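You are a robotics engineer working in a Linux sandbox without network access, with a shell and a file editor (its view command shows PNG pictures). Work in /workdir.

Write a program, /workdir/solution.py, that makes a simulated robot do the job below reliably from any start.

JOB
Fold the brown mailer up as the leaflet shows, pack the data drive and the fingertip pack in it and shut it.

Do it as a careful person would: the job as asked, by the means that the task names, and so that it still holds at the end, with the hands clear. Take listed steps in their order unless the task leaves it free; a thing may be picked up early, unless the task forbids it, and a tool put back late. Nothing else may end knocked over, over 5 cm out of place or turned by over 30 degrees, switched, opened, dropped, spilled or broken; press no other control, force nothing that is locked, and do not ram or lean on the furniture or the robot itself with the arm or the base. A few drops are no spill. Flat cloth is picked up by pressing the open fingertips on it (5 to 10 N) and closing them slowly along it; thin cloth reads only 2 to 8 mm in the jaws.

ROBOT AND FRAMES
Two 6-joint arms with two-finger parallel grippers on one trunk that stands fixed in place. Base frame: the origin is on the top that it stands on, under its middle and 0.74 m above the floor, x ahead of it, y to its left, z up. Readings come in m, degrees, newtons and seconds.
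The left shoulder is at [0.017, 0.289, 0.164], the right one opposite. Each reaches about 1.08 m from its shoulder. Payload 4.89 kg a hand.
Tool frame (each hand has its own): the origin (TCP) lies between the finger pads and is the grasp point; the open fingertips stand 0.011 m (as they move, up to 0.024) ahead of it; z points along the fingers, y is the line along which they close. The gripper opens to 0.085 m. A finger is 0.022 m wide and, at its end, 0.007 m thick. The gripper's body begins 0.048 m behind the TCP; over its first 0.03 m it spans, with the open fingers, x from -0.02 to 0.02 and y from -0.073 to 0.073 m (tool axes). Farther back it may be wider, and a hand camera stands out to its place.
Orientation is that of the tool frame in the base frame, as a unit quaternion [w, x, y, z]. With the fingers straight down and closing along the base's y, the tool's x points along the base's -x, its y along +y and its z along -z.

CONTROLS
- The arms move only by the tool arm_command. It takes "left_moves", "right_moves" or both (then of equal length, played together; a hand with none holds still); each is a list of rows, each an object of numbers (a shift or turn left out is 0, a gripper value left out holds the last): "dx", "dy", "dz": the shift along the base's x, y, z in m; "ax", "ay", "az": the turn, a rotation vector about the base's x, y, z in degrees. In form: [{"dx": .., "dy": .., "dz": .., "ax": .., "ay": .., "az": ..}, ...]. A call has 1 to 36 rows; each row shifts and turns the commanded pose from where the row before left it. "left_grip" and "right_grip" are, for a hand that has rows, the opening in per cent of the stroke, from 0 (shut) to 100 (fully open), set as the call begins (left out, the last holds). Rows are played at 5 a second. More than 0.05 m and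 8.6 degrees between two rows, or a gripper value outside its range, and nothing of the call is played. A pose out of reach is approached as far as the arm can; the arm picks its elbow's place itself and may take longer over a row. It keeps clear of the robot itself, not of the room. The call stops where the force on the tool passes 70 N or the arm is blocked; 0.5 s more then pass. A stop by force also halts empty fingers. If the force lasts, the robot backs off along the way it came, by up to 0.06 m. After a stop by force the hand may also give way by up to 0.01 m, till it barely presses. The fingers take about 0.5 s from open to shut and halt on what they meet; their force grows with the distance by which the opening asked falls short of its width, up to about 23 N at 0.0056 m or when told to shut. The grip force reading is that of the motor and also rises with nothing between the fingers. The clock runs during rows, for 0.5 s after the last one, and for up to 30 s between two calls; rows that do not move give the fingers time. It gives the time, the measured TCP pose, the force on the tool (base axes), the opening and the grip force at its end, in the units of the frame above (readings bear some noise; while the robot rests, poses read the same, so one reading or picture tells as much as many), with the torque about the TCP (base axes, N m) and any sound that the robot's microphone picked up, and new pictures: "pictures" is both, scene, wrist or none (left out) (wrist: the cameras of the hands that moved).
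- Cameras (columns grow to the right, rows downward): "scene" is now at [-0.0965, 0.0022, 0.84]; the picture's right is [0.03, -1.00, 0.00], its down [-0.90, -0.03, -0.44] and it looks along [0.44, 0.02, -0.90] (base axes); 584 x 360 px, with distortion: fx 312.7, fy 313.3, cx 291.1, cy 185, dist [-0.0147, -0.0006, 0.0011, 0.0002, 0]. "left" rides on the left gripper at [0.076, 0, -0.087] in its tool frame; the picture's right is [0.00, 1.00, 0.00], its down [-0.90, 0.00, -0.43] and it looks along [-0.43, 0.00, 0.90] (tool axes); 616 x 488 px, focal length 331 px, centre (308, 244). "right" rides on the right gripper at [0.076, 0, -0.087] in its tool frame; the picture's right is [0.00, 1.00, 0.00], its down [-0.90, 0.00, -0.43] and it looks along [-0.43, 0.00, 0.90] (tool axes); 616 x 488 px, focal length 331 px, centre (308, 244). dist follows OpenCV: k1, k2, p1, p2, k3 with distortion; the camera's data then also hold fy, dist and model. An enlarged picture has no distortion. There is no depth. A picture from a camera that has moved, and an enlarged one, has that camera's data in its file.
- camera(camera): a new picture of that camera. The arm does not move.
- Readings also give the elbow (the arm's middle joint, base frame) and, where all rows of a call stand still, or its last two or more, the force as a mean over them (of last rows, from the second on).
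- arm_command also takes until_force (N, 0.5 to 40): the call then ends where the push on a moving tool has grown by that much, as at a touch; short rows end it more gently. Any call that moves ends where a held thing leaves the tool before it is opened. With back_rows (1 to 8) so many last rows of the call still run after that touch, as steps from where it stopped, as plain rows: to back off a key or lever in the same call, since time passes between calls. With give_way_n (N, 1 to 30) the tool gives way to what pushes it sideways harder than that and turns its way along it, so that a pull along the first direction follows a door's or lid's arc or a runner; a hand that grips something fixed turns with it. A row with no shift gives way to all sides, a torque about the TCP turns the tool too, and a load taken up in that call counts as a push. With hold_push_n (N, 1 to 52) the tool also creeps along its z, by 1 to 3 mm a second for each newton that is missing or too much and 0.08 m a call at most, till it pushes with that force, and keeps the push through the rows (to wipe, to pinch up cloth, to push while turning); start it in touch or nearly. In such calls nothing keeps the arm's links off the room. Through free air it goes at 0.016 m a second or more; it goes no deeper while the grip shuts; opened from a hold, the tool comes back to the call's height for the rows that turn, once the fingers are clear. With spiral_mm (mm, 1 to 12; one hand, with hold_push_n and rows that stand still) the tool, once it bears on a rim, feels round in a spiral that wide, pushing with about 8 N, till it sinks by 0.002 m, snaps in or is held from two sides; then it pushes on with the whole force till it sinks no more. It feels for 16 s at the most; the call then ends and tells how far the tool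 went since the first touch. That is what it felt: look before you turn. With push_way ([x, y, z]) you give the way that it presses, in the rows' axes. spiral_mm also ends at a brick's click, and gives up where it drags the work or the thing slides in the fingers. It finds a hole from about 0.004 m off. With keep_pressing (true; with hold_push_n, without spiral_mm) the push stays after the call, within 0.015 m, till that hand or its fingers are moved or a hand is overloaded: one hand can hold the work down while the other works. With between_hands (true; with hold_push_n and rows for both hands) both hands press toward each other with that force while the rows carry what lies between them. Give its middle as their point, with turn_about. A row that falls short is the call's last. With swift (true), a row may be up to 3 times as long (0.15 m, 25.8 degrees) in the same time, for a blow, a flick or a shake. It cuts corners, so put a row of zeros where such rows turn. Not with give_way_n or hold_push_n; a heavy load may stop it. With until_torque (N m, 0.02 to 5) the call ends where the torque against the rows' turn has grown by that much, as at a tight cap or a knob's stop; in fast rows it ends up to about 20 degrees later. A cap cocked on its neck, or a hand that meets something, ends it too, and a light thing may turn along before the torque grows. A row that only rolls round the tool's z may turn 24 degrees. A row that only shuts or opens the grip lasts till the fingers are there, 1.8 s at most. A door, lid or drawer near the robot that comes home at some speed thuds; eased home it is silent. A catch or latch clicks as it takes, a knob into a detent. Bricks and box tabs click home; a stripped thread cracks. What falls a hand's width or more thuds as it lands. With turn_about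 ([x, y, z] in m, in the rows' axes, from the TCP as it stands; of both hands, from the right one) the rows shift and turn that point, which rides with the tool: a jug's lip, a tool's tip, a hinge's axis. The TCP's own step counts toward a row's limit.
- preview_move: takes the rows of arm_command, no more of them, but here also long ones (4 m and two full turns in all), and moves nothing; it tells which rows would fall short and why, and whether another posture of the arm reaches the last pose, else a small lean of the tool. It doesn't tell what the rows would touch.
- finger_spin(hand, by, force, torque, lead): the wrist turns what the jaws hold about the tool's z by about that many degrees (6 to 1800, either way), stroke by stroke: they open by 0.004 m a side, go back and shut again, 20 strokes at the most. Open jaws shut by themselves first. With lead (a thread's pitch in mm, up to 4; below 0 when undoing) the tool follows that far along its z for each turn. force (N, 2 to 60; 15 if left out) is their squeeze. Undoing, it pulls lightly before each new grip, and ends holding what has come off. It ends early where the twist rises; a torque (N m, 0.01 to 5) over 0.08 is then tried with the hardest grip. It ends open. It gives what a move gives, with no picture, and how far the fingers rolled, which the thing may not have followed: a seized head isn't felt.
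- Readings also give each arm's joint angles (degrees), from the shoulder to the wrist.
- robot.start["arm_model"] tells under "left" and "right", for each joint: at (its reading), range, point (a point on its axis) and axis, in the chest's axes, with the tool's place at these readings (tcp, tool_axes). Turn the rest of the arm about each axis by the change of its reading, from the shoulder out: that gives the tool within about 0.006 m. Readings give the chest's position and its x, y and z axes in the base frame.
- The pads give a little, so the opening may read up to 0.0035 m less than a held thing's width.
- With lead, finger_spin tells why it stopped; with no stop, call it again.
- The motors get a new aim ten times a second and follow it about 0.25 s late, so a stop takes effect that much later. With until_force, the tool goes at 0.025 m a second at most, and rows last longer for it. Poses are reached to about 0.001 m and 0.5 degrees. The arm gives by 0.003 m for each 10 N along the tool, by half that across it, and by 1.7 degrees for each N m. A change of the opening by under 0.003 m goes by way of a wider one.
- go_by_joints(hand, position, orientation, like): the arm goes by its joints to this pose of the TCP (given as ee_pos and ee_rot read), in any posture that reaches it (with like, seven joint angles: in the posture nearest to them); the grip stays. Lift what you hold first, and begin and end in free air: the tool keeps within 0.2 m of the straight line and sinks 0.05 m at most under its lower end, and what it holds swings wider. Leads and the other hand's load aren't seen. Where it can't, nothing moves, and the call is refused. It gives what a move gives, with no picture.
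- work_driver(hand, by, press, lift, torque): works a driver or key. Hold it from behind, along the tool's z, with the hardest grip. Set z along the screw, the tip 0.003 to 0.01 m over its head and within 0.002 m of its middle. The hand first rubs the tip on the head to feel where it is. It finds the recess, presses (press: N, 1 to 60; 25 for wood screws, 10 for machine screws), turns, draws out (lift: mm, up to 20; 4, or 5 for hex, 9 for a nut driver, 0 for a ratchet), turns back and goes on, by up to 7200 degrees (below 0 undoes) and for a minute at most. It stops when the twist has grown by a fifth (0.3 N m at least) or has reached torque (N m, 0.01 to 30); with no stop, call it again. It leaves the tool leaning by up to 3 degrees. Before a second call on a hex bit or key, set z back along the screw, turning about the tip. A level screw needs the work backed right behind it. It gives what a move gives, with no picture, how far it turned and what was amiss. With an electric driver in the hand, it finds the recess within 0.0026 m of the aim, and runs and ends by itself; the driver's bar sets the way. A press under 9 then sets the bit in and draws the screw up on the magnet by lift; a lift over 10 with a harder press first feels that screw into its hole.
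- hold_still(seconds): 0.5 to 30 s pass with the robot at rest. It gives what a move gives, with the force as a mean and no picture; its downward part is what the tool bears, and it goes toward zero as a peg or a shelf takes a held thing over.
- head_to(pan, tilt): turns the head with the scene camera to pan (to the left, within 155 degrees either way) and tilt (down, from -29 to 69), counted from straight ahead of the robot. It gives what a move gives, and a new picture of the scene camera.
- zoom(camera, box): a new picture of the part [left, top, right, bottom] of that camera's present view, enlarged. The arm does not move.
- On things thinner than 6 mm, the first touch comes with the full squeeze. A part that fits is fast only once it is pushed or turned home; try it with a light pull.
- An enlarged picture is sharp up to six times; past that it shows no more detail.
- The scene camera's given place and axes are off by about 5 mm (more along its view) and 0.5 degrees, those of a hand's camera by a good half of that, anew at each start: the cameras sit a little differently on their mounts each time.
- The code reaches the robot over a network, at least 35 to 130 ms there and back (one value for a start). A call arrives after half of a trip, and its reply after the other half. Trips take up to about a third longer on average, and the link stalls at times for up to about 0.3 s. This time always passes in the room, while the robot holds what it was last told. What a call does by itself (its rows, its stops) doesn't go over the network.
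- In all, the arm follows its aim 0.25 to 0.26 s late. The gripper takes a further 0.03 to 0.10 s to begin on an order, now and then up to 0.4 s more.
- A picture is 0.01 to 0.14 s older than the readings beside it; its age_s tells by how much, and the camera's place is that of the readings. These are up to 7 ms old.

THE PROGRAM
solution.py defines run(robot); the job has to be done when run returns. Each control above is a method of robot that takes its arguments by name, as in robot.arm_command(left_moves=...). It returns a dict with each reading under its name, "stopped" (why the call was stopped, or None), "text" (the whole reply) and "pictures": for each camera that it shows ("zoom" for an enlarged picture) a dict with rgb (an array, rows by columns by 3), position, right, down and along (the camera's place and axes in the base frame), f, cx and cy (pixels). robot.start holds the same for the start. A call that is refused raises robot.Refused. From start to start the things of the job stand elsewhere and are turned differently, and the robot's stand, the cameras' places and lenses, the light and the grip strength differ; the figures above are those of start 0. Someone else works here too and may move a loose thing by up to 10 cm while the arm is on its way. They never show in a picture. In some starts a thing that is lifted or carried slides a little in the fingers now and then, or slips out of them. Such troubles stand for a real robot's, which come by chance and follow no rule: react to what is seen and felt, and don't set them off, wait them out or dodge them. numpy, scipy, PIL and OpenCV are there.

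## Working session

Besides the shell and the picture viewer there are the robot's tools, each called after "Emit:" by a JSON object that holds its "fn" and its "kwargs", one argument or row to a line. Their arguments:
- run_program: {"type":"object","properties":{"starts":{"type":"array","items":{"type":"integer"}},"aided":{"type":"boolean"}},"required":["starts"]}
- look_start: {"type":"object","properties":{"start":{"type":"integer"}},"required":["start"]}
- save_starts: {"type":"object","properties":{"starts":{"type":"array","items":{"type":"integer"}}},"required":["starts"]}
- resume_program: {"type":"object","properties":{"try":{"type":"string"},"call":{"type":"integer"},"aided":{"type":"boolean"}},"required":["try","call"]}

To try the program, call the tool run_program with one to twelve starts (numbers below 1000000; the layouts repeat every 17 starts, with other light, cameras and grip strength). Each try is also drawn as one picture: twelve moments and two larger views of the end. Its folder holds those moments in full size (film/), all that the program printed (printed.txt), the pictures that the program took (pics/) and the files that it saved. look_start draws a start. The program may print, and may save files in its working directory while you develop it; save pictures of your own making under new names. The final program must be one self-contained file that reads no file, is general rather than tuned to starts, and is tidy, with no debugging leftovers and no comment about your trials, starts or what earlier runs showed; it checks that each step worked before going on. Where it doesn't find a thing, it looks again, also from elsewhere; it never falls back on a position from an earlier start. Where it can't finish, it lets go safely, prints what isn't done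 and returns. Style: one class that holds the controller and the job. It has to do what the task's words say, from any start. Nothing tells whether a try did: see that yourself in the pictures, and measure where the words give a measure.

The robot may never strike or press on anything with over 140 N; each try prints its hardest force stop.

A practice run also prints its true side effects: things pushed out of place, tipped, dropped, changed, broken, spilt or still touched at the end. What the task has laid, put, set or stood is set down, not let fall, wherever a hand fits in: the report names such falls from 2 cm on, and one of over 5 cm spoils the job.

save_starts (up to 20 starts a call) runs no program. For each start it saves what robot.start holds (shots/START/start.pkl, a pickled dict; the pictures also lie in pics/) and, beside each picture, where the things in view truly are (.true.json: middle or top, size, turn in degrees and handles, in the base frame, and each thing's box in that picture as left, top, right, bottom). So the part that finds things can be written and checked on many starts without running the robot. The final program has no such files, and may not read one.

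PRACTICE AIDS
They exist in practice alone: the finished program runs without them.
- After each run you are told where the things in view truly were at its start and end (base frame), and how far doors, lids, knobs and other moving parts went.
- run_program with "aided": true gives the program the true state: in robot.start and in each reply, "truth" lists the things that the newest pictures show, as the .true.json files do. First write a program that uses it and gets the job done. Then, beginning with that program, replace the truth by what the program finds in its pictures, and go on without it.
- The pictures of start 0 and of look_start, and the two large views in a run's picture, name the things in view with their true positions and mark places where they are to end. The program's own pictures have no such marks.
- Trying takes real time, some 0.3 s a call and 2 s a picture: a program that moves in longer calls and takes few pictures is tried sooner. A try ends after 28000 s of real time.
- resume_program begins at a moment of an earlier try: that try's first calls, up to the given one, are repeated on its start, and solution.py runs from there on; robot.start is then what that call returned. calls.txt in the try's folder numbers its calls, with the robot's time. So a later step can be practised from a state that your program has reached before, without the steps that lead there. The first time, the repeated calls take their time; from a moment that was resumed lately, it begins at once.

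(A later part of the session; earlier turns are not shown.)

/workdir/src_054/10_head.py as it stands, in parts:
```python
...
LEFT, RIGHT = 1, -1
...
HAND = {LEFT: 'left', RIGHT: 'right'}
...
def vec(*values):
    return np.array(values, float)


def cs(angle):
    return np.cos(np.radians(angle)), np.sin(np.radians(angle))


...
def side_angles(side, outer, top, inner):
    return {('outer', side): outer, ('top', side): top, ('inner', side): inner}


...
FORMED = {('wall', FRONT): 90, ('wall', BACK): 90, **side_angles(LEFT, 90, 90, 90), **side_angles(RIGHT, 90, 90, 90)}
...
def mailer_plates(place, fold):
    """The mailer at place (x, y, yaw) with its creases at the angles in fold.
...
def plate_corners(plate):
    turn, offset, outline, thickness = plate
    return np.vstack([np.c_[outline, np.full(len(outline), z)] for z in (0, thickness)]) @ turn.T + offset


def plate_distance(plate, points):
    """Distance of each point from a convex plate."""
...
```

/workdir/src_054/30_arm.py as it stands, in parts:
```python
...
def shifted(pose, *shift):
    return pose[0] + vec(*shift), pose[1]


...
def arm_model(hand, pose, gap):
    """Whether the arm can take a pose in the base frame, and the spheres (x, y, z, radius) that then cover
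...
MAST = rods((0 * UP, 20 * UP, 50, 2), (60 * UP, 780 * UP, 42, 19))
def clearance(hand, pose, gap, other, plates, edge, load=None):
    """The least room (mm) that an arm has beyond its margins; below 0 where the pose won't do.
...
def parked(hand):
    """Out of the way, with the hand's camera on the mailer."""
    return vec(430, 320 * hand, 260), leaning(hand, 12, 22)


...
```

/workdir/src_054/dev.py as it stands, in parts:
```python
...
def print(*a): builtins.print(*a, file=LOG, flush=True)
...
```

View /workdir/tmp/inside054.png

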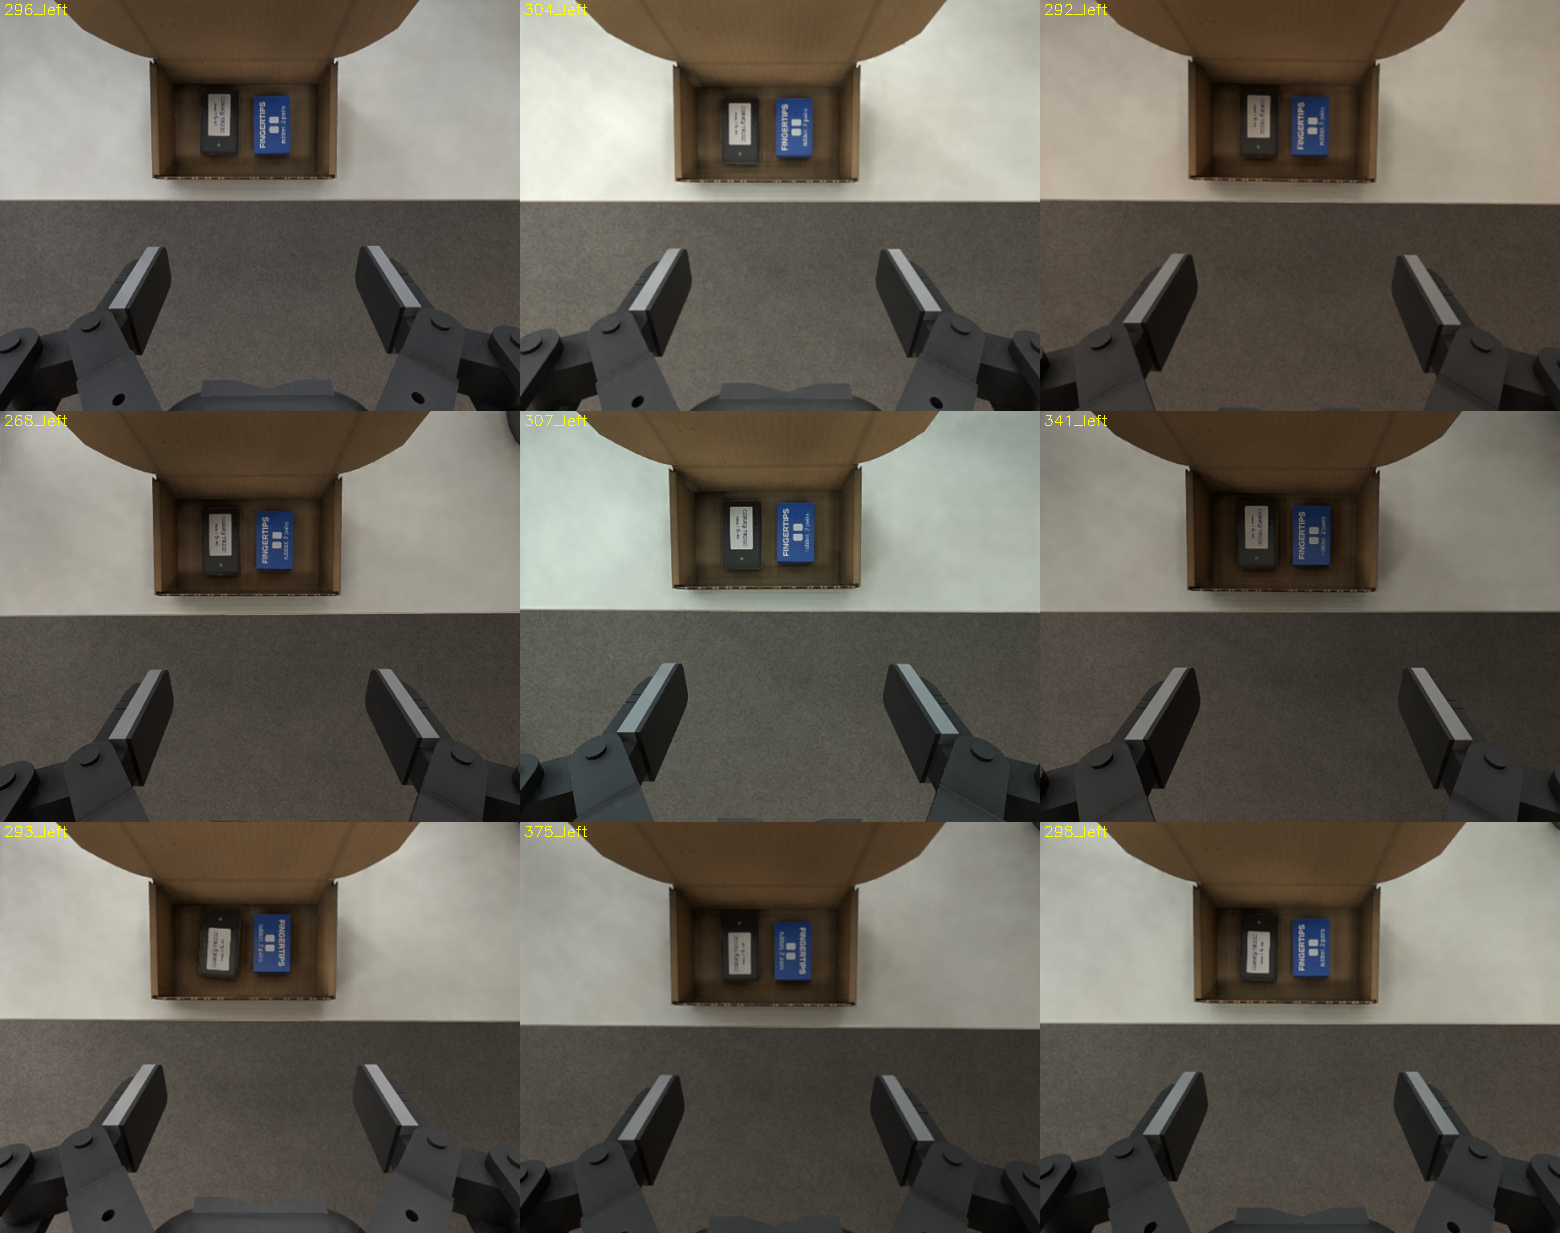

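View /workdir/tmp/end054.png

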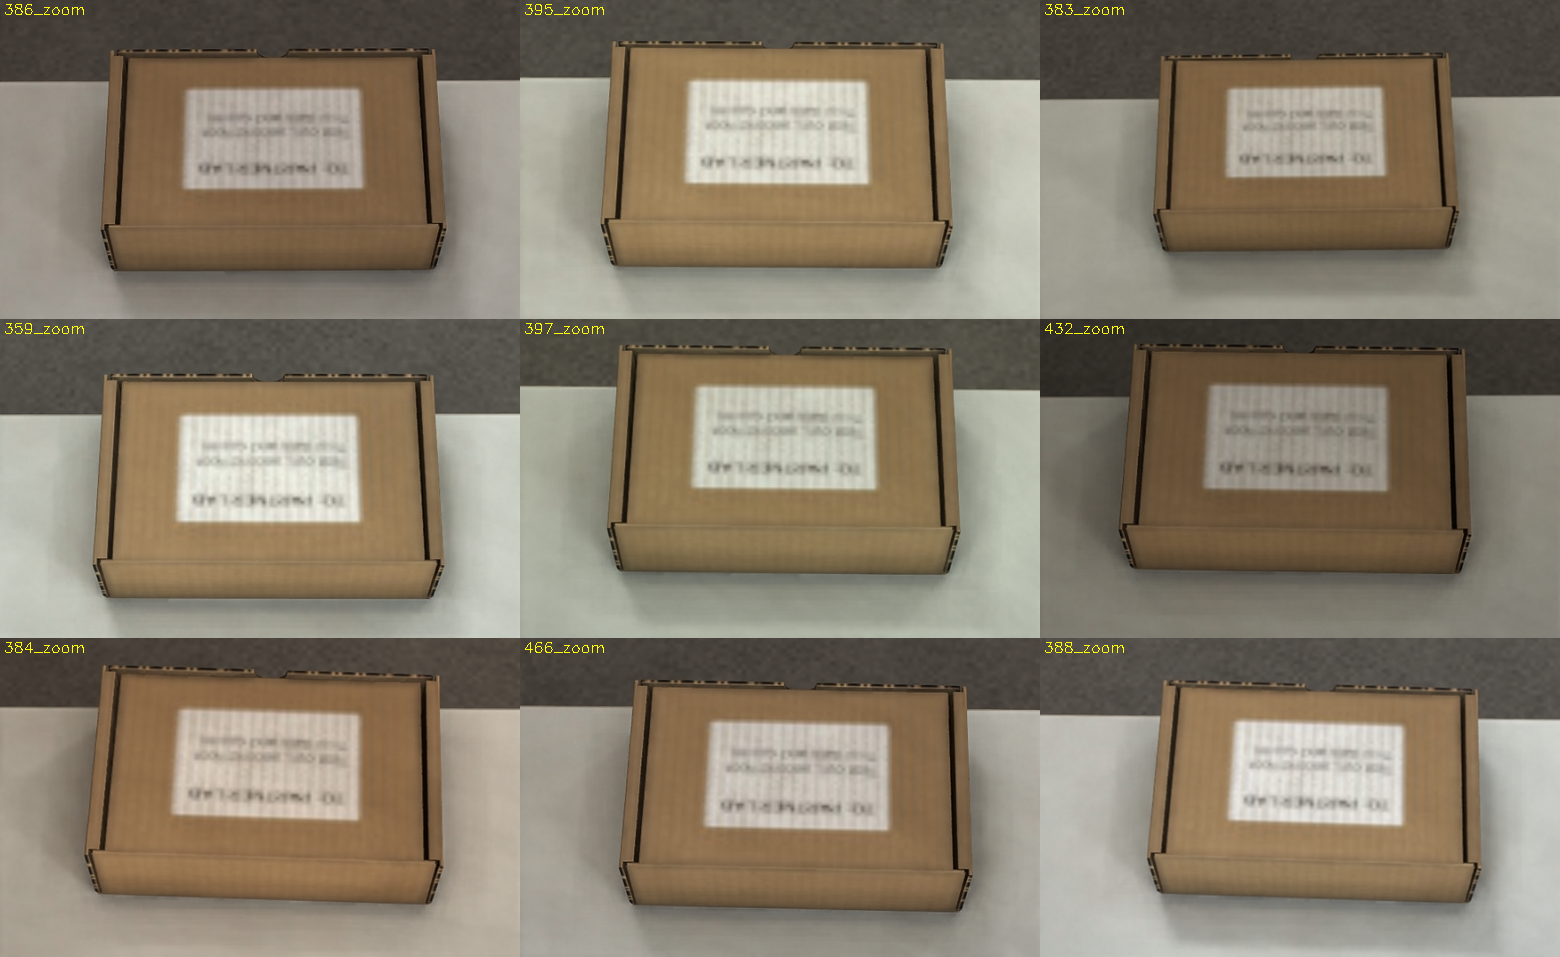

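```bash
cd /workdir; cat src/30_arm.py; cat tmp/dbg.py; cat dry3.py
```

```text
# ---------------------------------------------------------------- arm and gripper

def tip_reach(gap):
    """How far the fingertips stand ahead of the TCP."""
    return float(np.interp(gap, [0, 20, 40, 60, 75, 85], [23.8, 23.8, 22.3, 18.9, 14.6, 11]))


def tip_corners(turn, gap=0):
    return turn.apply([(a * 11, b * (gap / 2 + 7), tip_reach(gap)) for a in (1, -1) for b in (1, -1)])


def with_tip_at(point, turn, gap=0):
    return np.asarray(point, float) - turn.apply(tip_reach(gap) * UP), turn


def touching(point, normal, turn, gap=0):
    """The pose whose fingertips, centred over point, just touch the plane there with this outer normal."""
    corners, normal = tip_corners(turn, gap), np.asarray(normal, float)
    middle = corners.mean(0)
    return np.asarray(point, float) - middle - normal * ((corners - middle) @ normal).min(), turn


def pointing(along, x):
    """The tool's rotation from the way that its fingers point and, roughly, its x axis."""
    along, x = np.asarray(along, float) / np.linalg.norm(along), np.asarray(x, float)
    x = x - along * (x @ along)
    x /= np.linalg.norm(x)
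    return Rot.from_matrix(np.c_[x, np.cross(along, x), along])


def leaning(hand, forward=0, outward=0, yaw=90):
    """Fingers down, wrist leant forward and outward; the camera is behind at yaw 0 and outside at 90."""
    return ry(forward) * rx(-hand * outward) * rz(-hand * yaw) * DOWN


def shifted(pose, *shift):
    return pose[0] + vec(*shift), pose[1]


def column(pose, heights):
    return [shifted(pose, 0, 0, height) for height in heights]


def withdrawn(pose, distance):
    return pose[0] - pose[1].apply(distance * UP), pose[1]


def hinged(pose, point, turn):
    return point + turn.apply(pose[0] - point), turn * pose[1]


def line(start, end, step=40, count=None):
    twist = (end[1] * start[1].inv()).as_rotvec()
    count = count or int(max(np.linalg.norm(end[0] - start[0]) / step, np.degrees(np.linalg.norm(twist)) / 7.5)) + 1
    return [(start[0] + (end[0] - start[0]) * f, Rot.from_rotvec(twist * f) * start[1])
            for f in np.arange(1, count + 1) / count]


def wrist_frame(hand, pose):
    """Shoulder, wrist, and the arm's plane (ahead, aside, down the wrist's link) for a pose in the base frame."""
    along = pose[1].apply(UP)
    shoulder, wrist = vec(60, 420 * hand, 164), pose[0] - 242 * along
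    x, y, _ = wrist - shoulder
    pan = np.arctan2(y, x) + hand * np.arcsin(134 / max(np.hypot(x, y), 134))
    ahead, aside = vec(np.cos(pan), np.sin(pan), 0), hand * vec(np.sin(pan), -np.cos(pan), 0)
    pitch = np.arctan2(-along @ ahead, -along[2])
    return shoulder, wrist, ahead, aside, ahead * np.cos(pitch) - UP * np.sin(pitch)


def wrist_roll(hand, pose):
    """The last joint's angle, about the tool's z."""
    link, (x, _, along) = wrist_frame(hand, pose)[-1], pose[1].as_matrix().T
    return np.degrees(np.arctan2(np.cross(x, link) @ along, -link @ x))


def swing(hand, start, end, count=None):
    """A straight path in the base frame that turns the tool the way that keeps its last joint in range."""
    a, b = start[1].apply(UP), end[1].apply(UP)
    tilt = np.cross(a, b)
    tilt *= np.arctan2(np.linalg.norm(tilt), a @ b) / (np.linalg.norm(tilt) + 1e-9)
    first, last = wrist_roll(hand, start), wrist_roll(hand, end)
    turning = np.degrees(np.linalg.norm(tilt)) + abs(last - first)
    count = count or int(max(np.linalg.norm(end[0] - start[0]) / 40, turning / 7)) + 1
    path = []
    for f in np.arange(1, count + 1) / count:
        position, turn = start[0] + (end[0] - start[0]) * f, Rot.from_rotvec(tilt * f) * start[1]
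        path.append((position, turn * rz(first + (last - first) * f - wrist_roll(hand, (position, turn)))))
    return path


def arm_model(hand, pose, gap):
    """Whether the arm can take a pose in the base frame, and the spheres (x, y, z, radius) that then cover
    the upper arm, the lower arm, the gripper and its fingers."""
    shoulder, wrist, ahead, aside, link = wrist_frame(hand, pose)
    along = pose[1].apply(UP)
    cuff = wrist - 100 * link - 134 * aside
    out = cuff - shoulder
    bend = np.arccos(np.clip((out @ out - 425 ** 2 - 392 ** 2) / (2 * 425 * 392), -1, 1))
    lift = np.arctan2(out @ ahead, out[2]) - np.arctan2(392 * np.sin(bend), 425 + 392 * np.cos(bend))
    nod = np.degrees(lift + bend - np.arctan2(-link[2], link @ ahead))
    reached = (np.hypot(*(wrist - shoulder)[:2]) > 150 and 15 < np.degrees(bend) < 156 and -60 < nod < 265
               and abs(along @ aside) < 0.97 and abs(wrist_roll(hand, pose)) < 170)
    upper = ahead * np.sin(lift) + UP * np.cos(lift)
    elbow = shoulder + 425 * upper

    def on_tool(*point):
        return pose[0] + turn @ point

    tip, half, turn = tip_reach(gap), gap / 2, pose[1].as_matrix()
    upper_arm = rods((shoulder - 140 * UP, shoulder + 20 * UP, 66, 4),
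                     (shoulder + 38 * aside, shoulder + 158 * aside, 60, 4),
                     (shoulder + 138 * aside, elbow + 138 * aside, 52, 10),
                     (elbow + 27 * aside, elbow + 147 * aside, 55, 3))
    lower_arm = rods((elbow, cuff, 40, 11), (cuff - 13 * aside, cuff + 127 * aside, 40, 5),
                     (wrist - 110 * link, wrist + 10 * link, 40, 4))
    gripper = rods((wrist - 20 * along, on_tool(0, 0, -105), 40, 6), (on_tool(0, -50, -75), on_tool(0, 50, -75), 20, 5),
                   (on_tool(80, 0, -98), on_tool(45, 0, -112), 21, 2),
                   (on_tool(-42, 0, -92), on_tool(-42, 0, -110), 20, 2))
    fingers = rods(*[(on_tool(0, s * (half + 3), tip - 10), on_tool(0, s * (half + 22), tip - 55), 11, 6)
                     for s in (1, -1)])
    open_hand = rods((wrist, on_tool(0, 0, -105), 48, 5), (on_tool(0, -59, -55), on_tool(0, 59, -55), 26, 4),
                     (on_tool(0, -46, 0), on_tool(0, 46, 0), 17, 3))
    reached &= sphere_gap(open_hand, upper_arm[:-3]) > 35
    return reached, (upper_arm, lower_arm, gripper, fingers)


def rods(*rods):
    """Rows of spheres, each row given by its two ends, the radius and their number."""
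    return np.array([(*(a + (b - a) * i / (count - 1)), radius) for a, b, radius, count in rods for i in range(count)])


def sphere_gap(some, others):
    return (np.linalg.norm(some[:, None, :3] - others[:, :3], axis=-1) - some[:, 3:] - others[:, 3]).min()


MAST = rods((0 * UP, 20 * UP, 50, 2), (60 * UP, 780 * UP, 42, 19))


def clearance(hand, pose, gap, other, plates, edge, load=None):
    """The least room (mm) that an arm has beyond its margins; below 0 where the pose won't do.

    other are the spheres of the other arm, edge is the table's, load a carried thing's spheres in the tool frame.
    """
    reached, (upper, lower, body, fingers) = arm_model(hand, pose, gap)
    if not reached:
        return -100
    if load is not None:
        fingers = np.vstack([fingers, np.c_[pose[0] + pose[1].apply(load[:, :3]), load[:, 3]]])
    arm = np.vstack([upper[4:], lower, body])
    whole = np.vstack([arm, fingers])
    margins = np.repeat([16, 4, 0], [len(arm) - len(body), len(body), len(fingers)])

    def above_table(spheres):
        return (np.hypot(np.maximum(spheres[:, 0] - edge, 0), np.maximum(spheres[:, 2], 0)) - spheres[:, 3]).min()

    room = min(sphere_gap(np.vstack([lower[11:], body]), upper[:-3]) - 18, sphere_gap(fingers, upper) - 10,
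               sphere_gap(arm, MAST) - 5, sphere_gap(fingers, MAST) - 3, above_table(arm) - 8,
               3 * (above_table(fingers) + 6), sphere_gap(whole, other) - 22,
               (arm[:, 0] - arm[:, 3]).min() - (edge - ROOM_DEPTH) - 25)
    for plate in plates:
        if room > -20:
            room = min(room, (plate_distance(plate, whole[:, :3]) - whole[:, 3] - margins).min())
    return room


def path_clearance(hand, path, *surroundings):
    room = np.inf
    for pose in path[::-1]:
        room = min(room, clearance(hand, pose, *surroundings))
        if room < 0:
            break
    return room


def route(hand, start, end, *surroundings):
    """A free path in the base frame: straight, or by a point further up or out. None if there is none.

    From a start that is itself too near something, the path may not come any nearer.
    """
    least = min(clearance(hand, start, *surroundings) - 3, 0)
    direct = swing(hand, start, end)
    middle = swing(hand, start, end, 2)[0]
    detours = [[shifted(start, x, 0, z)] for x, z in ((0, 70), (70, 30))]
    detours += [[shifted(middle, x, hand * y, z)]
                for x, y, z in ((60, 0, 40), (130, 0, 60), (60, 0, 160), (200, 60, 160))]
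    detours += [[shifted(start, x, 0, z), shifted(end, x, 0, z)] for x, z in ((0, 120), (100, 100), (60, 220))]
    detours += [[(vec(x, hand * y, z), parked(hand)[1])]
                for x, y, z in itertools.product((400, 520), (0, 150, -150), (200, 330))]
    for stops in [[]] + detours:
        stops = [start, *stops, end]
        path = direct if len(stops) == 2 else [pose for a, b in zip(stops, stops[1:]) for pose in swing(hand, a, b)]
        if all(clearance(hand, pose, *surroundings) >= (least if i < 4 else 0) for i, pose in enumerate(path)):
            return path
    return None


def parked(hand):
    """Out of the way, with the hand's camera on the mailer."""
    return vec(430, 320 * hand, 260), leaning(hand, 12, 22)


def overview(hand, x, y, lean, yaw):
    return vec(x, y * hand, 285), leaning(hand, lean, 0, yaw)


def rows_between(start, end):
    turn = np.degrees((end[1] * start[1].inv()).magnitude())
    return int(max(np.linalg.norm(end[0] - start[0]) / 48, turn / 8.4)) + 1


def alike(one, other):
    return np.linalg.norm(one[0] - other[0]) < 10 and np.degrees((one[1] * other[1].inv()).magnitude()) < 4


def as_rows(poses):
    steps = [np.r_[(b[0] - a[0]) / 1000, np.degrees((b[1] * a[1].inv()).as_rotvec())] for a, b in zip(poses, poses[1:])]
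    return [dict(zip(('dx', 'dy', 'dz', 'ax', 'ay', 'az'), step.tolist())) for step in steps]


def nearest_on(poses, pose):
    """The row of a path, and the pose within it, that are nearest to a pose."""
    fine = [(row, between) for row, (a, b) in enumerate(zip(poses, poses[1:])) for between in [a] + line(a, b, 0.3)]
    return min(fine, key=lambda entry: np.linalg.norm(entry[1][0] - pose[0]))


import sys
seeds=sys.argv[1:]; sys.argv=['x']
exec(open('dry3.py').read().split("if __name__=='__main__':\n  for seed")[0])
class D4(D3):
    def travel(s,hand,goal,gap=None):
        if s.way(hand,goal) is None:
            st=[f.name for f in traceback.extract_stack() if f.filename=='job'][-3:]
            sur=(85,s.spheres(-hand),s.obstacles(),s.edge)
            print('NOWAY',st,hand,s.aim[hand][0],goal[0],'start',round(clearance(hand,s.aim[hand],*sur)),'noplates',round(clearance(hand,s.aim[hand],85,s.spheres(-hand),[],s.edge)),'goal',round(clearance(hand,goal,*sur)),round(clearance(hand,goal,85,s.spheres(-hand),[],s.edge)),'other',s.aim[-hand][0],s.place)
            print([round(clearance(hand,p,*sur)) for p in swing(hand,s.aim[hand],goal)])
        super().travel(hand,goal,gap)
D3=D4
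for seed in seeds:
    j=layout(int(seed)); j.run(); print(j.notes)
"""random layouts with one random disturbance: python dry3.py from to"""
exec(open('dry2.py').read().split("if __name__")[0])
import io,contextlib
class D3(Dry):
    def attempt(s,t,step,n): return MailerJob.attempt(s,t,step,min(n,3))
    def look(s,*a,**k):
        if all(s.gap[h]>0 for h in HAND) or not s.fold.get(('wall',1)):
            s.k-=1
            if s.k==0:
                while True:
                    a_,r=s.rng.uniform(0,360),s.rng.uniform(30,100); d=vec(*(r*np.array(cs(a_))),s.rng.uniform(-15,15)); p=s.place+d
                    pl=mailer_plates(p,s.fold)
                    if p[0]<s.edge-45 and min((plate_distance(q,MAST[:2,:3])-50).min() for q in pl.values())>0: break
                s.place=p; s.notes.append(f'MOVED to {p} in '+[f.name for f in traceback.extract_stack() if f.filename=='job' and f.name!='check_place'][-1]); return 50
        return 0
def layout(seed):
    rng=np.random.default_rng(seed); i=int(rng.integers(17)); E=EE[i]
    while True:
        p=vec(E-rng.uniform(125,175),np.clip(rng.normal(0,80),-180,180),rng.uniform(-30,30)); pl=mailer_plates(p,{})
        if min((plate_distance(q,MAST[:1,:3])-50).min() for q in pl.values())>-200: break
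    items=[]
    for n,sg in zip(ITEMS,(-1,1)):
        while True:
            q=vec(rng.uniform(40,E-95),p[1]+sg*rng.uniform(250,420),rng.uniform(-180,180)); rim=rz(q[2]).apply(ring(*ITEMS[n][0][:2],2))+vec(*q[:2],0)
            if min(plate_distance(x,rim).min() for x in pl.values())>15 and np.hypot(rim[:,0]-60,rim[:,1]-420*sg).min()>100 and np.hypot(q[0]-60,q[1]-420*sg)>138: break
        items.append(q)
    j=D3(i,items,p); j.rng=rng; j.k=int(rng.integers(1,26)); return j
if __name__=='__main__':
  for seed in range(int(sys.argv[1]),int(sys.argv[2])):
    t0=time.time(); j=layout(seed); p=j.place.copy(); it=[x.copy() for x in j.items.values()]
    with contextlib.redirect_stdout(io.StringIO()) as o: j.run()
    msg=[l for l in o.getvalue().split('\n') if l and 'not where it was' not in l and 'is folded' not in l]
    bad={w:sorted(b-{'left hits tuck','right hits tuck'} if 'fold_wing' in w else b) for w,b in j.bad.items()}; bad={w:b for w,b in bad.items() if b}; wall=[(m,w) for w,m in j.wall.items() if m<20]
    print(seed,'BAD' if msg or bad or wall else 'ok',j.edge,p,*it,'; '.join(j.notes) if msg or bad or wall else '',f'cpu {time.time()-t0:.0f}',*sorted(set(msg)),bad or '',wall or '',flush=True)
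```

```bash
cd /workdir; cat src/10_head.py; cat src/40_poses.py
```

```text
"""Fold a roll-end mailer from its flat blank, pack two things in it and shut it.

Lengths are in mm and angles in degrees; metres appear only at the robot's interface.
The box frame has its origin under the middle of the mailer's floor, u toward the front wall,
v to the left and z up. A side of the box, and a hand, is +1 for left and -1 for right;
an end is +1 for the front wall and -1 for the back wall, which carries the lid.
A pose is a pair (position of the TCP, rotation).
"""
import itertools

import cv2
import numpy as np
from scipy.optimize import least_squares
from scipy.spatial.transform import Rotation as Rot

LEFT, RIGHT = 1, -1
FRONT, BACK = 1, -1
HAND = {LEFT: 'left', RIGHT: 'right'}
UP = np.array([0., 0., 1.])
DOWN = Rot.from_quat([0, 1, 0, 0])

# The blank: thickness, and where its creases lie.
CARD = 3.0
END_CREASE, SIDE_CREASE, EAR_CREASE, WING_CREASE = 66.5, 108.0, 105.2, 97.2
WALL, LID, TUCK, WALL_TOP = 63.2, 130.6, 57.0, 6.7
EAR_END = 167.2

# The opening of the jaws that puts one finger on the tuck flap and the other over the lid.
LID_GAP = 42

# How far the room's wall, which the elbows could reach, lies behind the table's front edge.
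ROOM_DEPTH = 740

# The things to pack: length, width and height inside any bevel, their colour, and their width in the jaws.
ITEMS = {'data drive': ((85., 49., 15.), 'dark', 52.), 'fingertip pack': ((75., 48., 20.), 'blue', 48.)}


# ---------------------------------------------------------------- geometry

def vec(*values):
    return np.array(values, float)


def cs(angle):
    return np.cos(np.radians(angle)), np.sin(np.radians(angle))


def wrap(angle, period=360):
    return (angle + period / 2) % period - period / 2


def rx(angle):
    return Rot.from_rotvec([np.radians(angle), 0, 0])


def ry(angle):
    return Rot.from_rotvec([0, np.radians(angle), 0])


def rz(angle):
    return Rot.from_rotvec([0, 0, np.radians(angle)])


def span(start, end, step=7.5):
    """Even steps from start (left out) to end."""
    return np.linspace(start, end, int(abs(end - start) / step) + 2)[1:]


def near(place, other, distance, angle):
    return np.linalg.norm(place[:2] - other[:2]) < distance and abs(place[2] - other[2]) < angle


def sliding(place, goal, distance=7.5, angle=2.25):
    """Places (x, y, yaw) in small steps from place (left out) to goal."""
    count = np.ceil(np.linalg.norm(goal[:2] - place[:2]) / distance + abs(goal[2] - place[2]) / angle)
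    return list(np.linspace(place, goal, int(count) + 1)[1:])


def rectangle(u0, u1, v0, v1):
    return [(u0, v0), (u1, v0), (u1, v1), (u0, v1)]


def blank_panels():
    """Each panel of the flat blank: its parent, a point on its crease, the crease's axis, its outline."""
    lid, tuck = -END_CREASE - WALL, -END_CREASE - WALL - LID
    top = SIDE_CREASE + WALL
    inner = top + WALL_TOP
    panels = {
        'floor': (None, (0, 0), (0, 0), rectangle(-END_CREASE, END_CREASE, -SIDE_CREASE, SIDE_CREASE)),
        ('wall', FRONT): ('floor', (END_CREASE, 0), (0, -1), rectangle(END_CREASE, 129, -EAR_CREASE, EAR_CREASE)),
        ('wall', BACK): ('floor', (-END_CREASE, 0), (0, 1), rectangle(lid, -END_CREASE, -EAR_CREASE, EAR_CREASE)),
        'lid': (('wall', BACK), (lid, 0), (0, 1), rectangle(tuck, lid, -WING_CREASE, WING_CREASE)),
        'tuck': ('lid', (tuck, 0), (0, 1), [(tuck, -91.3), (tuck, 91.3), (-300, 91.3), (-312, 85), (tuck - TUCK, 72),
                                            (tuck - TUCK, -72), (-312, -85), (-300, -91.3)]),
    }
    for s in (LEFT, RIGHT):
        def add(name, parent, crease, outline):
            panels[name] = (parent, (0, s * crease), (s, 0), [(u, s * v) for u, v in outline])
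        for e in (FRONT, BACK):
            add(('ear', e, s), ('wall', e), EAR_CREASE, [(e * u, v) for u, v in (
                (69.5, EAR_CREASE), (127.5, EAR_CREASE), (125.5, 142.5), (112, EAR_END), (69.5, EAR_END))])
        add(('outer', s), 'floor', SIDE_CREASE, rectangle(-68, 68, SIDE_CREASE, top))
        add(('top', s), ('outer', s), top, rectangle(-64, 64, top, inner))
        add(('inner', s), ('top', s), inner, [(-63.5, inner), (63.5, inner), (61, 240.5), (-61, 240.5)])
        add(('wing', s), 'lid', WING_CREASE, [(-132.5, WING_CREASE), (-141, 117), (-160, 135), (-188, 151),
                                              (-233.5, 151), (-253, WING_CREASE)])
    return panels


def side_angles(side, outer, top, inner):
    return {('outer', side): outer, ('top', side): top, ('inner', side): inner}


def side_doubts(side):
    """A side wall is locked, sprung open after rolling, sprung back after raising, or flat."""
    return [side_angles(side, *angles) for angles in ((90, 88, 92), (51, 32, 68), (51, 20, 30), (48, 0, 0), (0, 0, 0))]


PANELS = blank_panels()
FORMED = {('wall', FRONT): 90, ('wall', BACK): 90, **side_angles(LEFT, 90, 90, 90), **side_angles(RIGHT, 90, 90, 90)}
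WALL_DOUBTS = [[{('wall', end): angle} for angle in (0, 15, 30, 45, 60, 72, 82)] for end in (BACK, FRONT)]
LID_DOUBTS = [[{'lid': lid, 'tuck': tuck} for lid, tuck in (
    (0, 0), (3, 58), (20, 60), (30, 60), (38, 60), (45, 60), (52, 60), (72, 100), (80, 96), (89, 91))]]


def mailer_plates(place, fold):
    """The mailer at place (x, y, yaw) with its creases at the angles in fold.

    A plate is (rotation matrix, offset, outline, thickness).
    """
    plates = {}
    for name, (parent, point, axis, outline) in PANELS.items():
        if parent is None:
            turn, offset = rz(place[2]).as_matrix(), vec(place[0], place[1], 0)
        else:
            crease = vec(*point, CARD / 2)
            bend = cv2.Rodrigues(vec(*axis, 0) * np.radians(fold.get(name, 0)))[0]
            turn, offset = plates[parent][:2]
            turn, offset = turn @ bend, offset + turn @ (crease - bend @ crease)
        plates[name] = (turn, offset, np.array(outline, float), CARD)
    return plates


def item_plates(name, place, z=0.):
    length, width, height = ITEMS[name][0]
    outline = np.array(rectangle(-length / 2, length / 2, -width / 2, width / 2))
    return {name: (rz(place[2]).as_matrix(), vec(place[0], place[1], z), outline, height)}


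def plate_corners(plate):
    turn, offset, outline, thickness = plate
    return np.vstack([np.c_[outline, np.full(len(outline), z)] for z in (0, thickness)]) @ turn.T + offset


def plate_distance(plate, points):
    """Distance of each point from a convex plate."""
    turn, offset, outline, thickness = plate
    local = (points - offset) @ turn
    edge = np.roll(outline, -1, 0) - outline
    arm = local[:, None, :2] - outline
    along = np.clip((arm * edge).sum(-1) / (edge * edge).sum(-1), 0, 1)
    aside = np.linalg.norm(arm - along[..., None] * edge, axis=-1).min(1)
    cross = edge[:, 0] * arm[..., 1] - edge[:, 1] * arm[..., 0]
    aside[(cross >= 0).all(1) | (cross <= 0).all(1)] = 0
    return np.hypot(aside, np.maximum(np.abs(local[:, 2] - thickness / 2) - thickness / 2, 0))


# ---------------------------------------------------------------- hand poses on the mailer (box frame)

def with_wall(pose, end, angle):
    """A pose given on the flat end wall, when that wall stands at angle."""
    return hinged(pose, vec(end * END_CREASE, 0, CARD / 2), ry(-end * angle))


def corner_finger(hand, side, room, z, lean):
    """A shut finger in the corner between an ear and a side flap, leant over the card so as not to ride up on it."""
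    end = -hand * side
    return touching((end * (75 + room), hand * (EAR_END + 11 + room), z), UP, leaning(hand, -10 * end, -lean))


def ear_pinch(end, side, angle, away=0):
    c, s = cs(58 if end == BACK else 40)
    tool = pointing((-c * end, -s * side, 0), (s * end, -c * side, 0))
    pose = vec(end * (END_CREASE + 46), side * 154, CARD / 2), tool
    return with_wall(withdrawn(pose, away), end, angle)


def back_wall_push(side, angle, away=0):
    point, turn = with_wall((vec(-END_CREASE - 50, side * 40, -away), Rot.identity()), BACK, angle)
    c, s = cs(np.interp(angle, [68, 135], [58, 0]))
    return touching(point, turn.apply(-UP), rz(-side * 25) * pointing((s, 0, -c), (-1, 0, 0)))


def front_wall_pinch(hand, angle, away=0):
    pose = vec(END_CREASE + 46 + away, hand * 62, CARD / 2), pointing((-1, 0, 0), (0, hand, 0))
    return with_wall(pose, FRONT, angle)


def from_side(side, inward, forward=0):
    """Fingers tilted from straight down toward the box's middle; the wrist leans to the front."""
    (ci, si), (cf, sf) = cs(inward), cs(forward)
    return pointing((-sf, -side * si * cf, -ci * cf), (1, 0, 0))


def ear_push(end, side, angle, wall, away=0):
    if end == BACK:
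        tool = from_side(side, np.interp(angle, [40, 130], [55, 15]), np.interp(angle, [15, 75], [0, 27]))
    else:
        tool = from_side(side, np.interp(angle, [0, 100], [25, 20]), np.interp(angle, [90, 150], [0, -2]))
    c, s = cs(angle)
    normal = vec(0, side * s, -c)
    flat = vec(end * (END_CREASE + 32), side * (EAR_CREASE + 42 * c), CARD / 2 + 42 * s) + normal * (CARD / 2 + away)
    point, turn = with_wall((flat, Rot.identity()), end, wall)
    return touching(point, turn.apply(normal), tool)


def side_wall_push(side, angle, away=0):
    c, s = cs(angle)
    normal = vec(0, side * s, -c)
    point = vec(30, side * (SIDE_CREASE + 40 * c), CARD / 2 + 40 * s) + normal * (CARD / 2 + away)
    return touching(point, normal, from_side(side, np.interp(angle, [0, 60], [100, 90])))


def side_roll(side, bend, gap):
    """Open fingertips astride the upright outer wall and the inner wall, which is bent over by bend."""
    def way(angle):
        return vec(*cs(angle))
    crease = vec(SIDE_CREASE, CARD / 2 + WALL)
    outer = crease + CARD / 2 * way(0)
    inner = crease + WALL_TOP * way(90 + bend / 2) + CARD / 2 * way(bend)
    depth = min((gap - np.linalg.norm(inner - outer)) / (2 * cs(bend / 2)[0]), 52) if bend < 170 else 48
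    v, z = (outer - depth * way(90) + inner + depth * way(90 + bend)) / 2
    tool = from_side(side, 90 - bend / 2, np.interp(bend, [40, 130], [0, 20]))
    return with_tip_at((np.interp(bend, [40, 130], [15, 0]), side * v, z), tool, gap)


def side_squeeze(side, gap, tilt=0):
    """Fingertips low down astride the rolled wall, the outer finger against its outside."""
    return with_tip_at((0, side * (SIDE_CREASE + CARD / 2 - gap / 2), 14), from_side(side, tilt, 20), gap)


def tuck_pinch(hand, depth=66, lid=0, tuck=0):
    """A pinch from above on the tuck flap of the upright lid, carried along by the two creases."""
    pose = with_tip_at((-END_CREASE, hand * 55, CARD / 2 + WALL + LID + TUCK - depth), pointing(-UP, (0, hand, 0)))
    pose = hinged(pose, vec(-END_CREASE, 0, CARD / 2 + WALL + LID), ry(tuck))
    return hinged(pose, vec(-END_CREASE, 0, CARD / 2 + WALL), ry(lid))


def wing_push(side, angle, away=0):
    c, s = cs(angle)
    normal = vec(-c, side * s, 0)
    point = vec(-END_CREASE + 42 * s, side * (WING_CREASE + 42 * c), 145) + normal * (CARD / 2 + away)
    tool = leaning(side, np.interp(angle, [15, 115], [0, 34]), np.interp(angle, [30, 130], [0, 15]))
    return touching(point, normal, tool)


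def tipped(angle):
    """The upward direction tipped toward the front wall."""
    c, s = cs(angle)
    return vec(s, 0, c)


def tuck_push(hand, lid, tuck, away=0):
    """The front finger on the outside of the tuck flap, where it both bends the flap and brings the lid down."""
    tool = pointing(-tipped(np.interp(lid, [6, 33, 55], [0, 26, 32])), (0, hand, 0))
    normal = tipped(lid + tuck - 90)
    point = vec(-67, 0, CARD / 2 + WALL) + LID * tipped(lid) + 32 * tipped(lid + tuck) + normal * (CARD / 2 + away)
    front = np.sign(tool.apply((0, 1, 0))[0])
    tip = tool.apply([(0, front * (LID_GAP / 2 + thick), tip_reach(LID_GAP)) for thick in (0, 7)])
    return point - tip.mean(0) - normal * ((tip - tip.mean(0)) @ normal).min(), tool


def lid_press(hand, lid):
    """The rear finger of the same hand on top of the lid, while the front one swings clear of the flap."""
    tool = pointing(-tipped(np.interp(lid, [73, 81, 91], [32, 4, -6])), (0, hand, 0))
    rear = -np.sign(tool.apply((0, 1, 0))[0])
    radius = np.interp(lid, [73, 81], [92, 100])
    point = vec(-66, 0, CARD / 2 + WALL) + radius * tipped(lid) + CARD / 2 * tipped(lid - 90)
    return point - tool.apply((0, rear * LID_GAP / 2, tip_reach(LID_GAP))), tool


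def item_grasp(place, z, lean, spin, offset, skew=0):
    """Jaws across a thing at place (x, y, yaw), wrist leant along its length, lowest fingertip corner at z."""
    point = vec(*place[:2], z) + rz(place[2]).apply((offset, 0, 0))
    return touching(point, UP, rz(place[2] + skew) * ry(lean) * rz(spin) * DOWN, 50)


def to_base(place, pose):
    turn = rz(place[2])
    return vec(*place[:2], 0) + turn.apply(pose[0]), turn * pose[1]


def to_box(place, pose):
    turn = rz(-place[2])
    return turn.apply(pose[0] - vec(*place[:2], 0)), turn * pose[1]
```

```bash
cd /workdir; ./mk.sh >/dev/null; FAST=1 python tmp/dbg.py 329 2>&1 | tail -30; cp tmp/final_054.py solution.py; cat mk.sh; cat dry2.py; nproc
```

```text
While closing the second side wall: the mailer is not where it was
NOWAY ['attempt', 'clear_hands', 'park'] -1 [325. -92. 197.] [ 520. -380.  330.] start 70 noplates 96 goal -9 96 other [430. 320. 260.] [251. -82. -13.]
[93, 81, 66, 51, 38, 26, 15, 6, 0, -5, -8, -9]
While closing the second side wall: the right arm finds no free way
NOWAY ['attempt', 'clear_hands', 'park'] -1 [326. -92. 267.] [ 520. -380.  330.] start 88 noplates 96 goal -9 96 other [430. 320. 260.] [251. -82. -13.]
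[96, 81, 66, 51, 38, 26, 15, 7, 0, -5, -8, -9]
While closing the second side wall: the right arm finds no free way
NOWAY ['<lambda>', 'clear_hands', 'park'] -1 [326. -92. 267.] [ 520. -380.  330.] start 88 noplates 96 goal -9 96 other [430. 320. 260.] [251. -82. -13.]
[96, 81, 66, 51, 38, 26, 15, 7, 0, -5, -8, -9]
While letting go: the right arm finds no free way
Not done: closing the second side wall, packing the data drive, packing the fingertip pack, folding the left wing, folding the right wing, shutting the lid
['side -1 y 60 n48 way []', 'MOVED to [251. -82. -13.] in hold_front_wall']
#!/bin/sh
# mk.sh [final]: builds solution.py from src
cd /workdir
if [ "$1" = final ]; then cat src/[1-6]*.py > solution.py; else cat src/[1-6]*.py src/dev.py $1 > solution.py; fi
python -c "import ast;ast.parse(open('solution.py').read())"
"""kinematic dry run of src/*: python dry2.py LAYOUT... (env SIDE, V=1)"""
import glob,sys,os,pickle,time,traceback,json
for f in sorted(glob.glob('src/[1-6]*.py'))[:4]: exec(compile(open(f).read(),f,'exec'))
SRC=open('src/50_control.py').read()+open('src/60_job.py').read(); exec(compile(SRC,'job','exec')); LINES=SRC.split('\n')
import dry,arm,geo
np.set_printoptions(precision=0,suppress=True,linewidth=200)
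L=[((298,-397,86),(193,295,-58)),((294,-283,77),(216,434,-118)),((295,-452,24),(318,262,113)),((236,-417,20),(130,278,111)),((60,-160,110),(237,571,-157)),((226,-377,58),(207,379,145)),((245,-449,-172),(162,283,-114)),((82,-269,-84),(288,357,-80)),((203,-366,-79),(166,289,148)),((257,-428,-24),(127,248,-178)),((251,-317,-144),(199,273,-169)),((241,-348,160),(40,245,109)),((153,-307,-16),(187,296,29)),((196,-360,-24),(233,412,-20)),((272,-331,65),(284,338,-145)),((227,-351,53),(200,316,-92)),((276,-390,60),(190,277,-52))]
EE=[438,438,438,338,438,388,388,388,388,438,388,338,438,388,388,438,388]
class Robot:
    class Refused(Exception): pass
class Dry(MailerJob):
    def __init__(s,i,items=None,place=None):
        s.i=i; r=Robot(); r.start=pickle.load(open(f'shots/{i}/start.pkl','rb')); s.held=None; s.bad={}; s.wall={}; s.rows=0; s.calls=0
        t=[t for t in json.load(open(f'shots/{i}/pics/000_scene.true.json'))['things'] if t['name']=='brown mailer'][0]
        s.P={h:MailerJob.measured(type('x',(),{'reply':r.start}),h) for h in HAND}; s.gap={1:85,-1:85}
        super().__init__(r); s.place=vec(t['centre'][0]*1000,t['centre'][1]*1000,t['yaw']-90) if place is None else place; s.edge=EE[i]; arm.EDGE[0]=EE[i]/1000
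        s.items={n:vec(*p) for n,p in zip(ITEMS,items or L[i])}; s.notes=[]
    def measured(s,h): return s.P[h]
    def opening(s,h): return s.gap[h] or s.held or 2.6
    def force(s,h): return vec(0,0,0)
    def call(s,c,**k):
        s.reply=dict(text='',stopped=None); s.calls+=1; s.clicks+=1
        if c=='hold_still': s.rows+=5*k['seconds']
        if c!='arm_command': return
        st=[f for f in traceback.extract_stack() if f.filename=='job' and f.name not in('play','follow','sweep','reach','reach_both','swing_both','swing_to','shift','withdraw','grip','let_go','travel','<lambda>','attempt','run')]
        where='/'.join(f'{f.name}:{f.lineno}' for f in st[-2:]); n=max(len(v) for a,v in k.items() if 'moves' in a); s.rows+=n+3
        for i in range(n):
            for h in HAND:
                if HAND[h]+'_moves' in k:
                    w=k[HAND[h]+'_moves'][i]; d=vec(w['dx'],w['dy'],w['dz'])*1000; a=vec(w['ax'],w['ay'],w['az']); assert np.linalg.norm(d)<50 and np.linalg.norm(a)<8.6
                    s.P[h]=(s.P[h][0]+d,Rot.from_rotvec(np.radians(a))*s.P[h][1])
            for h in HAND:
                sp=np.vstack(arm_model(h,s.P[h],0)[1][:2]); m=(sp[:,0]-sp[:,3]).min()-(s.edge-740); w0=where.split(':')[0]; s.wall[w0]=min(s.wall.get(w0,999),round(m))
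            if os.environ.get('FAST') or (i%2 and i<n-1): continue
            pr=dry.problems({HAND[h]:(s.P[h][0]/1000,s.P[h][1]) for h in HAND})
            if not any(x in where for x in ('carry','overfold_back_wall','fold:','push_on','crease_tuck')):
              pl={n:p for n,p in mailer_plates(s.place,s.fold).items() if plate_corners(p)[:,2].max()>10}
              for h in HAND:
                up,lo,bo,fi=arm_model(h,s.P[h],s.gap[h])[1]; sp=np.vstack([lo,bo])
                for nm,p in pl.items():
                    x=(plate_distance(p,sp[:,:3])-sp[:,3]).min()
                    if x<0: pr.append(f'{HAND[h]} hits {nm}'.replace("'",''))
            for h in HAND:
                if 'transfer' in where or 'close_on' in where or 'lower' in where: break
                sp=s.spheres(h)[21:]
                for nm,p in s.items.items():
                    if nm not in s.packed and (plate_distance(item_plates(nm,p)[nm],sp[:,:3])-sp[:,3]).min()<3: pr.append(f'{HAND[h]} hits {nm}')
            if pr: s.bad.setdefault(where,set()).update(pr)
    def packing_place(s):
        p=super().packing_place()
        if os.environ.get('PX'): p[0]=s.edge-float(os.environ['PX'])
        return p
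    def view(s,c): pass
    def zoom(s,*a): pass
    def look(s,*a,**k): return 0
    def spot_item(s,*a): return True
    def look_inside(s,n):
        global inside_box
        inside_box=lambda v,p,n: to_box(p,(vec(*s.items[n][:2],0),DOWN))[0][:2]
        return super().look_inside(n)
    def survey(s):
        for v in ((380,150,22,0),(440,300,0,90)): s.swing_both({h:overview(h,*v) for h in HAND},gap=85)
        s.swing_both({h:parked(h) for h in HAND})
    def plan_turn(s):
        r=super().plan_turn(); s.notes.append(f'side {r[0]} y {r[1][-1][1]:.0f} n{len(r[1])}{"" if abs(r[1][1][2]-s.place[2])>1e-6 else " slide"} way {[n[0] for n in r[2]]}'); return r
    def transfer(s,name,plan):
        s.notes.append(f"{name[0]}:{HAND[plan['hand']][0].upper()}{plan['grasp']}t{plan['flip']}"+('' if abs(plan['aside'][0][1])==320 else f"aside{plan['aside'][0]}")+f"->{plan['goal']}"); s.held=50
        super().transfer(name,plan); s.held=None
    def attempt(s,t,step,n): return super().attempt(t,step,1)
if __name__=='__main__':
  for i in sys.argv[1:]:
    t0=time.time(); j=Dry(int(i)); p=j.place.copy()
    import io,contextlib
    with contextlib.redirect_stdout(io.StringIO()) as o: j.run()
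    print(i,EE[int(i)],p,'; '.join(j.notes),f'{j.calls} calls {j.rows/5:.0f}s cpu {time.time()-t0:.0f}',o.getvalue().replace('The mailer is folded, packed and shut.','')[:150].strip())
    print('   wall',sorted([(m,w) for w,m in j.wall.items() if m<90]))
    for w,b in j.bad.items(): print('    ',w,sorted(b))
2
```

```bash
cd /workdir; cat > tmp/parktest.py <<'EOF'
import sys
sys.argv=['x']
exec(open('dry3.py').read().split("if __name__=='__main__':\n  for seed")[0])
rng=np.random.default_rng(0)
opts=[(0,0,0),(90,60,70),(0,100,40),(0,160,40),(0,220,40),(-40,260,70),(40,200,70)]
cnt=np.zeros(len(opts)); n=0; bad=0
for k in range(3000):
    E=rng.choice([338,388,438]); a,r=rng.uniform(0,360),rng.uniform(30,100)
    p=vec(E-rng.choice([83,95]),rng.choice([-30,0,0,30]),0)+vec(*(r*np.array(cs(a))),rng.uniform(-15,15))
    if p[0]>E-45: continue
    fold=dict(FORMED)
    if rng.random()<.5: fold.update(side_angles(RIGHT,0,0,0))
    pl=mailer_plates(p,fold)
    if min((plate_distance(q,MAST[:2,:3])-50).min() for q in pl.values())<0: continue
    plates=[q for nme,q in pl.items() if nme[0] not in ('ear','top','inner') and plate_corners(q)[:,2].max()>10]
    for hand in HAND:
        other=np.vstack(arm_model(-hand,parked(-hand),85)[1])
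        c=[clearance(hand,shifted(parked(hand),x,hand*y,z),85,other,plates,E) for x,y,z in opts]
        n+=1
        if c[0]<0:
            bad+=1; cnt+=np.array(c)<0
            if bad<12: print(E,p,hand,np.round(c))
print(n,bad,cnt)
EOF
FAST=1 python tmp/parktest.py
```

```text
338 [179. -50.  13.] -1 [-7. -9. -4.  6. 19. 37.  8.]
338 [182. -68.  -1.] -1 [-24. -21.  -5.  11.  27.  47.  14.]
338 [238.  99.   9.] 1 [-25. -30. -29. -18.  -5.  13. -17.]
338 [200. -78.   5.] -1 [-24. -28. -27. -16.  -2.  16. -14.]
338 [271. 112.  15.] 1 [-10. -16. -25. -21. -12.   4. -20.]
338 [209. 119.  -0.] 1 [-41. -50. -62. -49. -34. -14. -47.]
338 [155.  45.   0.] 1 [-1.  5. 25. 43. 59. 79. 45.]
338 [208. -80.   2.] -1 [-24. -27. -26. -15.  -2.  17. -13.]
338 [227. -74. -13.] -1 [-9. -9.  2. 16. 30. 49. 18.]
338 [218.  69.   3.] 1 [-13. -15.  -9.   2.  15.  33.   4.]
338 [199. -64.  -9.] -1 [-10.  -6.  10.  26.  42.  62.  29.]
4796 171 [171. 165. 122.  87.  48.  13.  79.]
```

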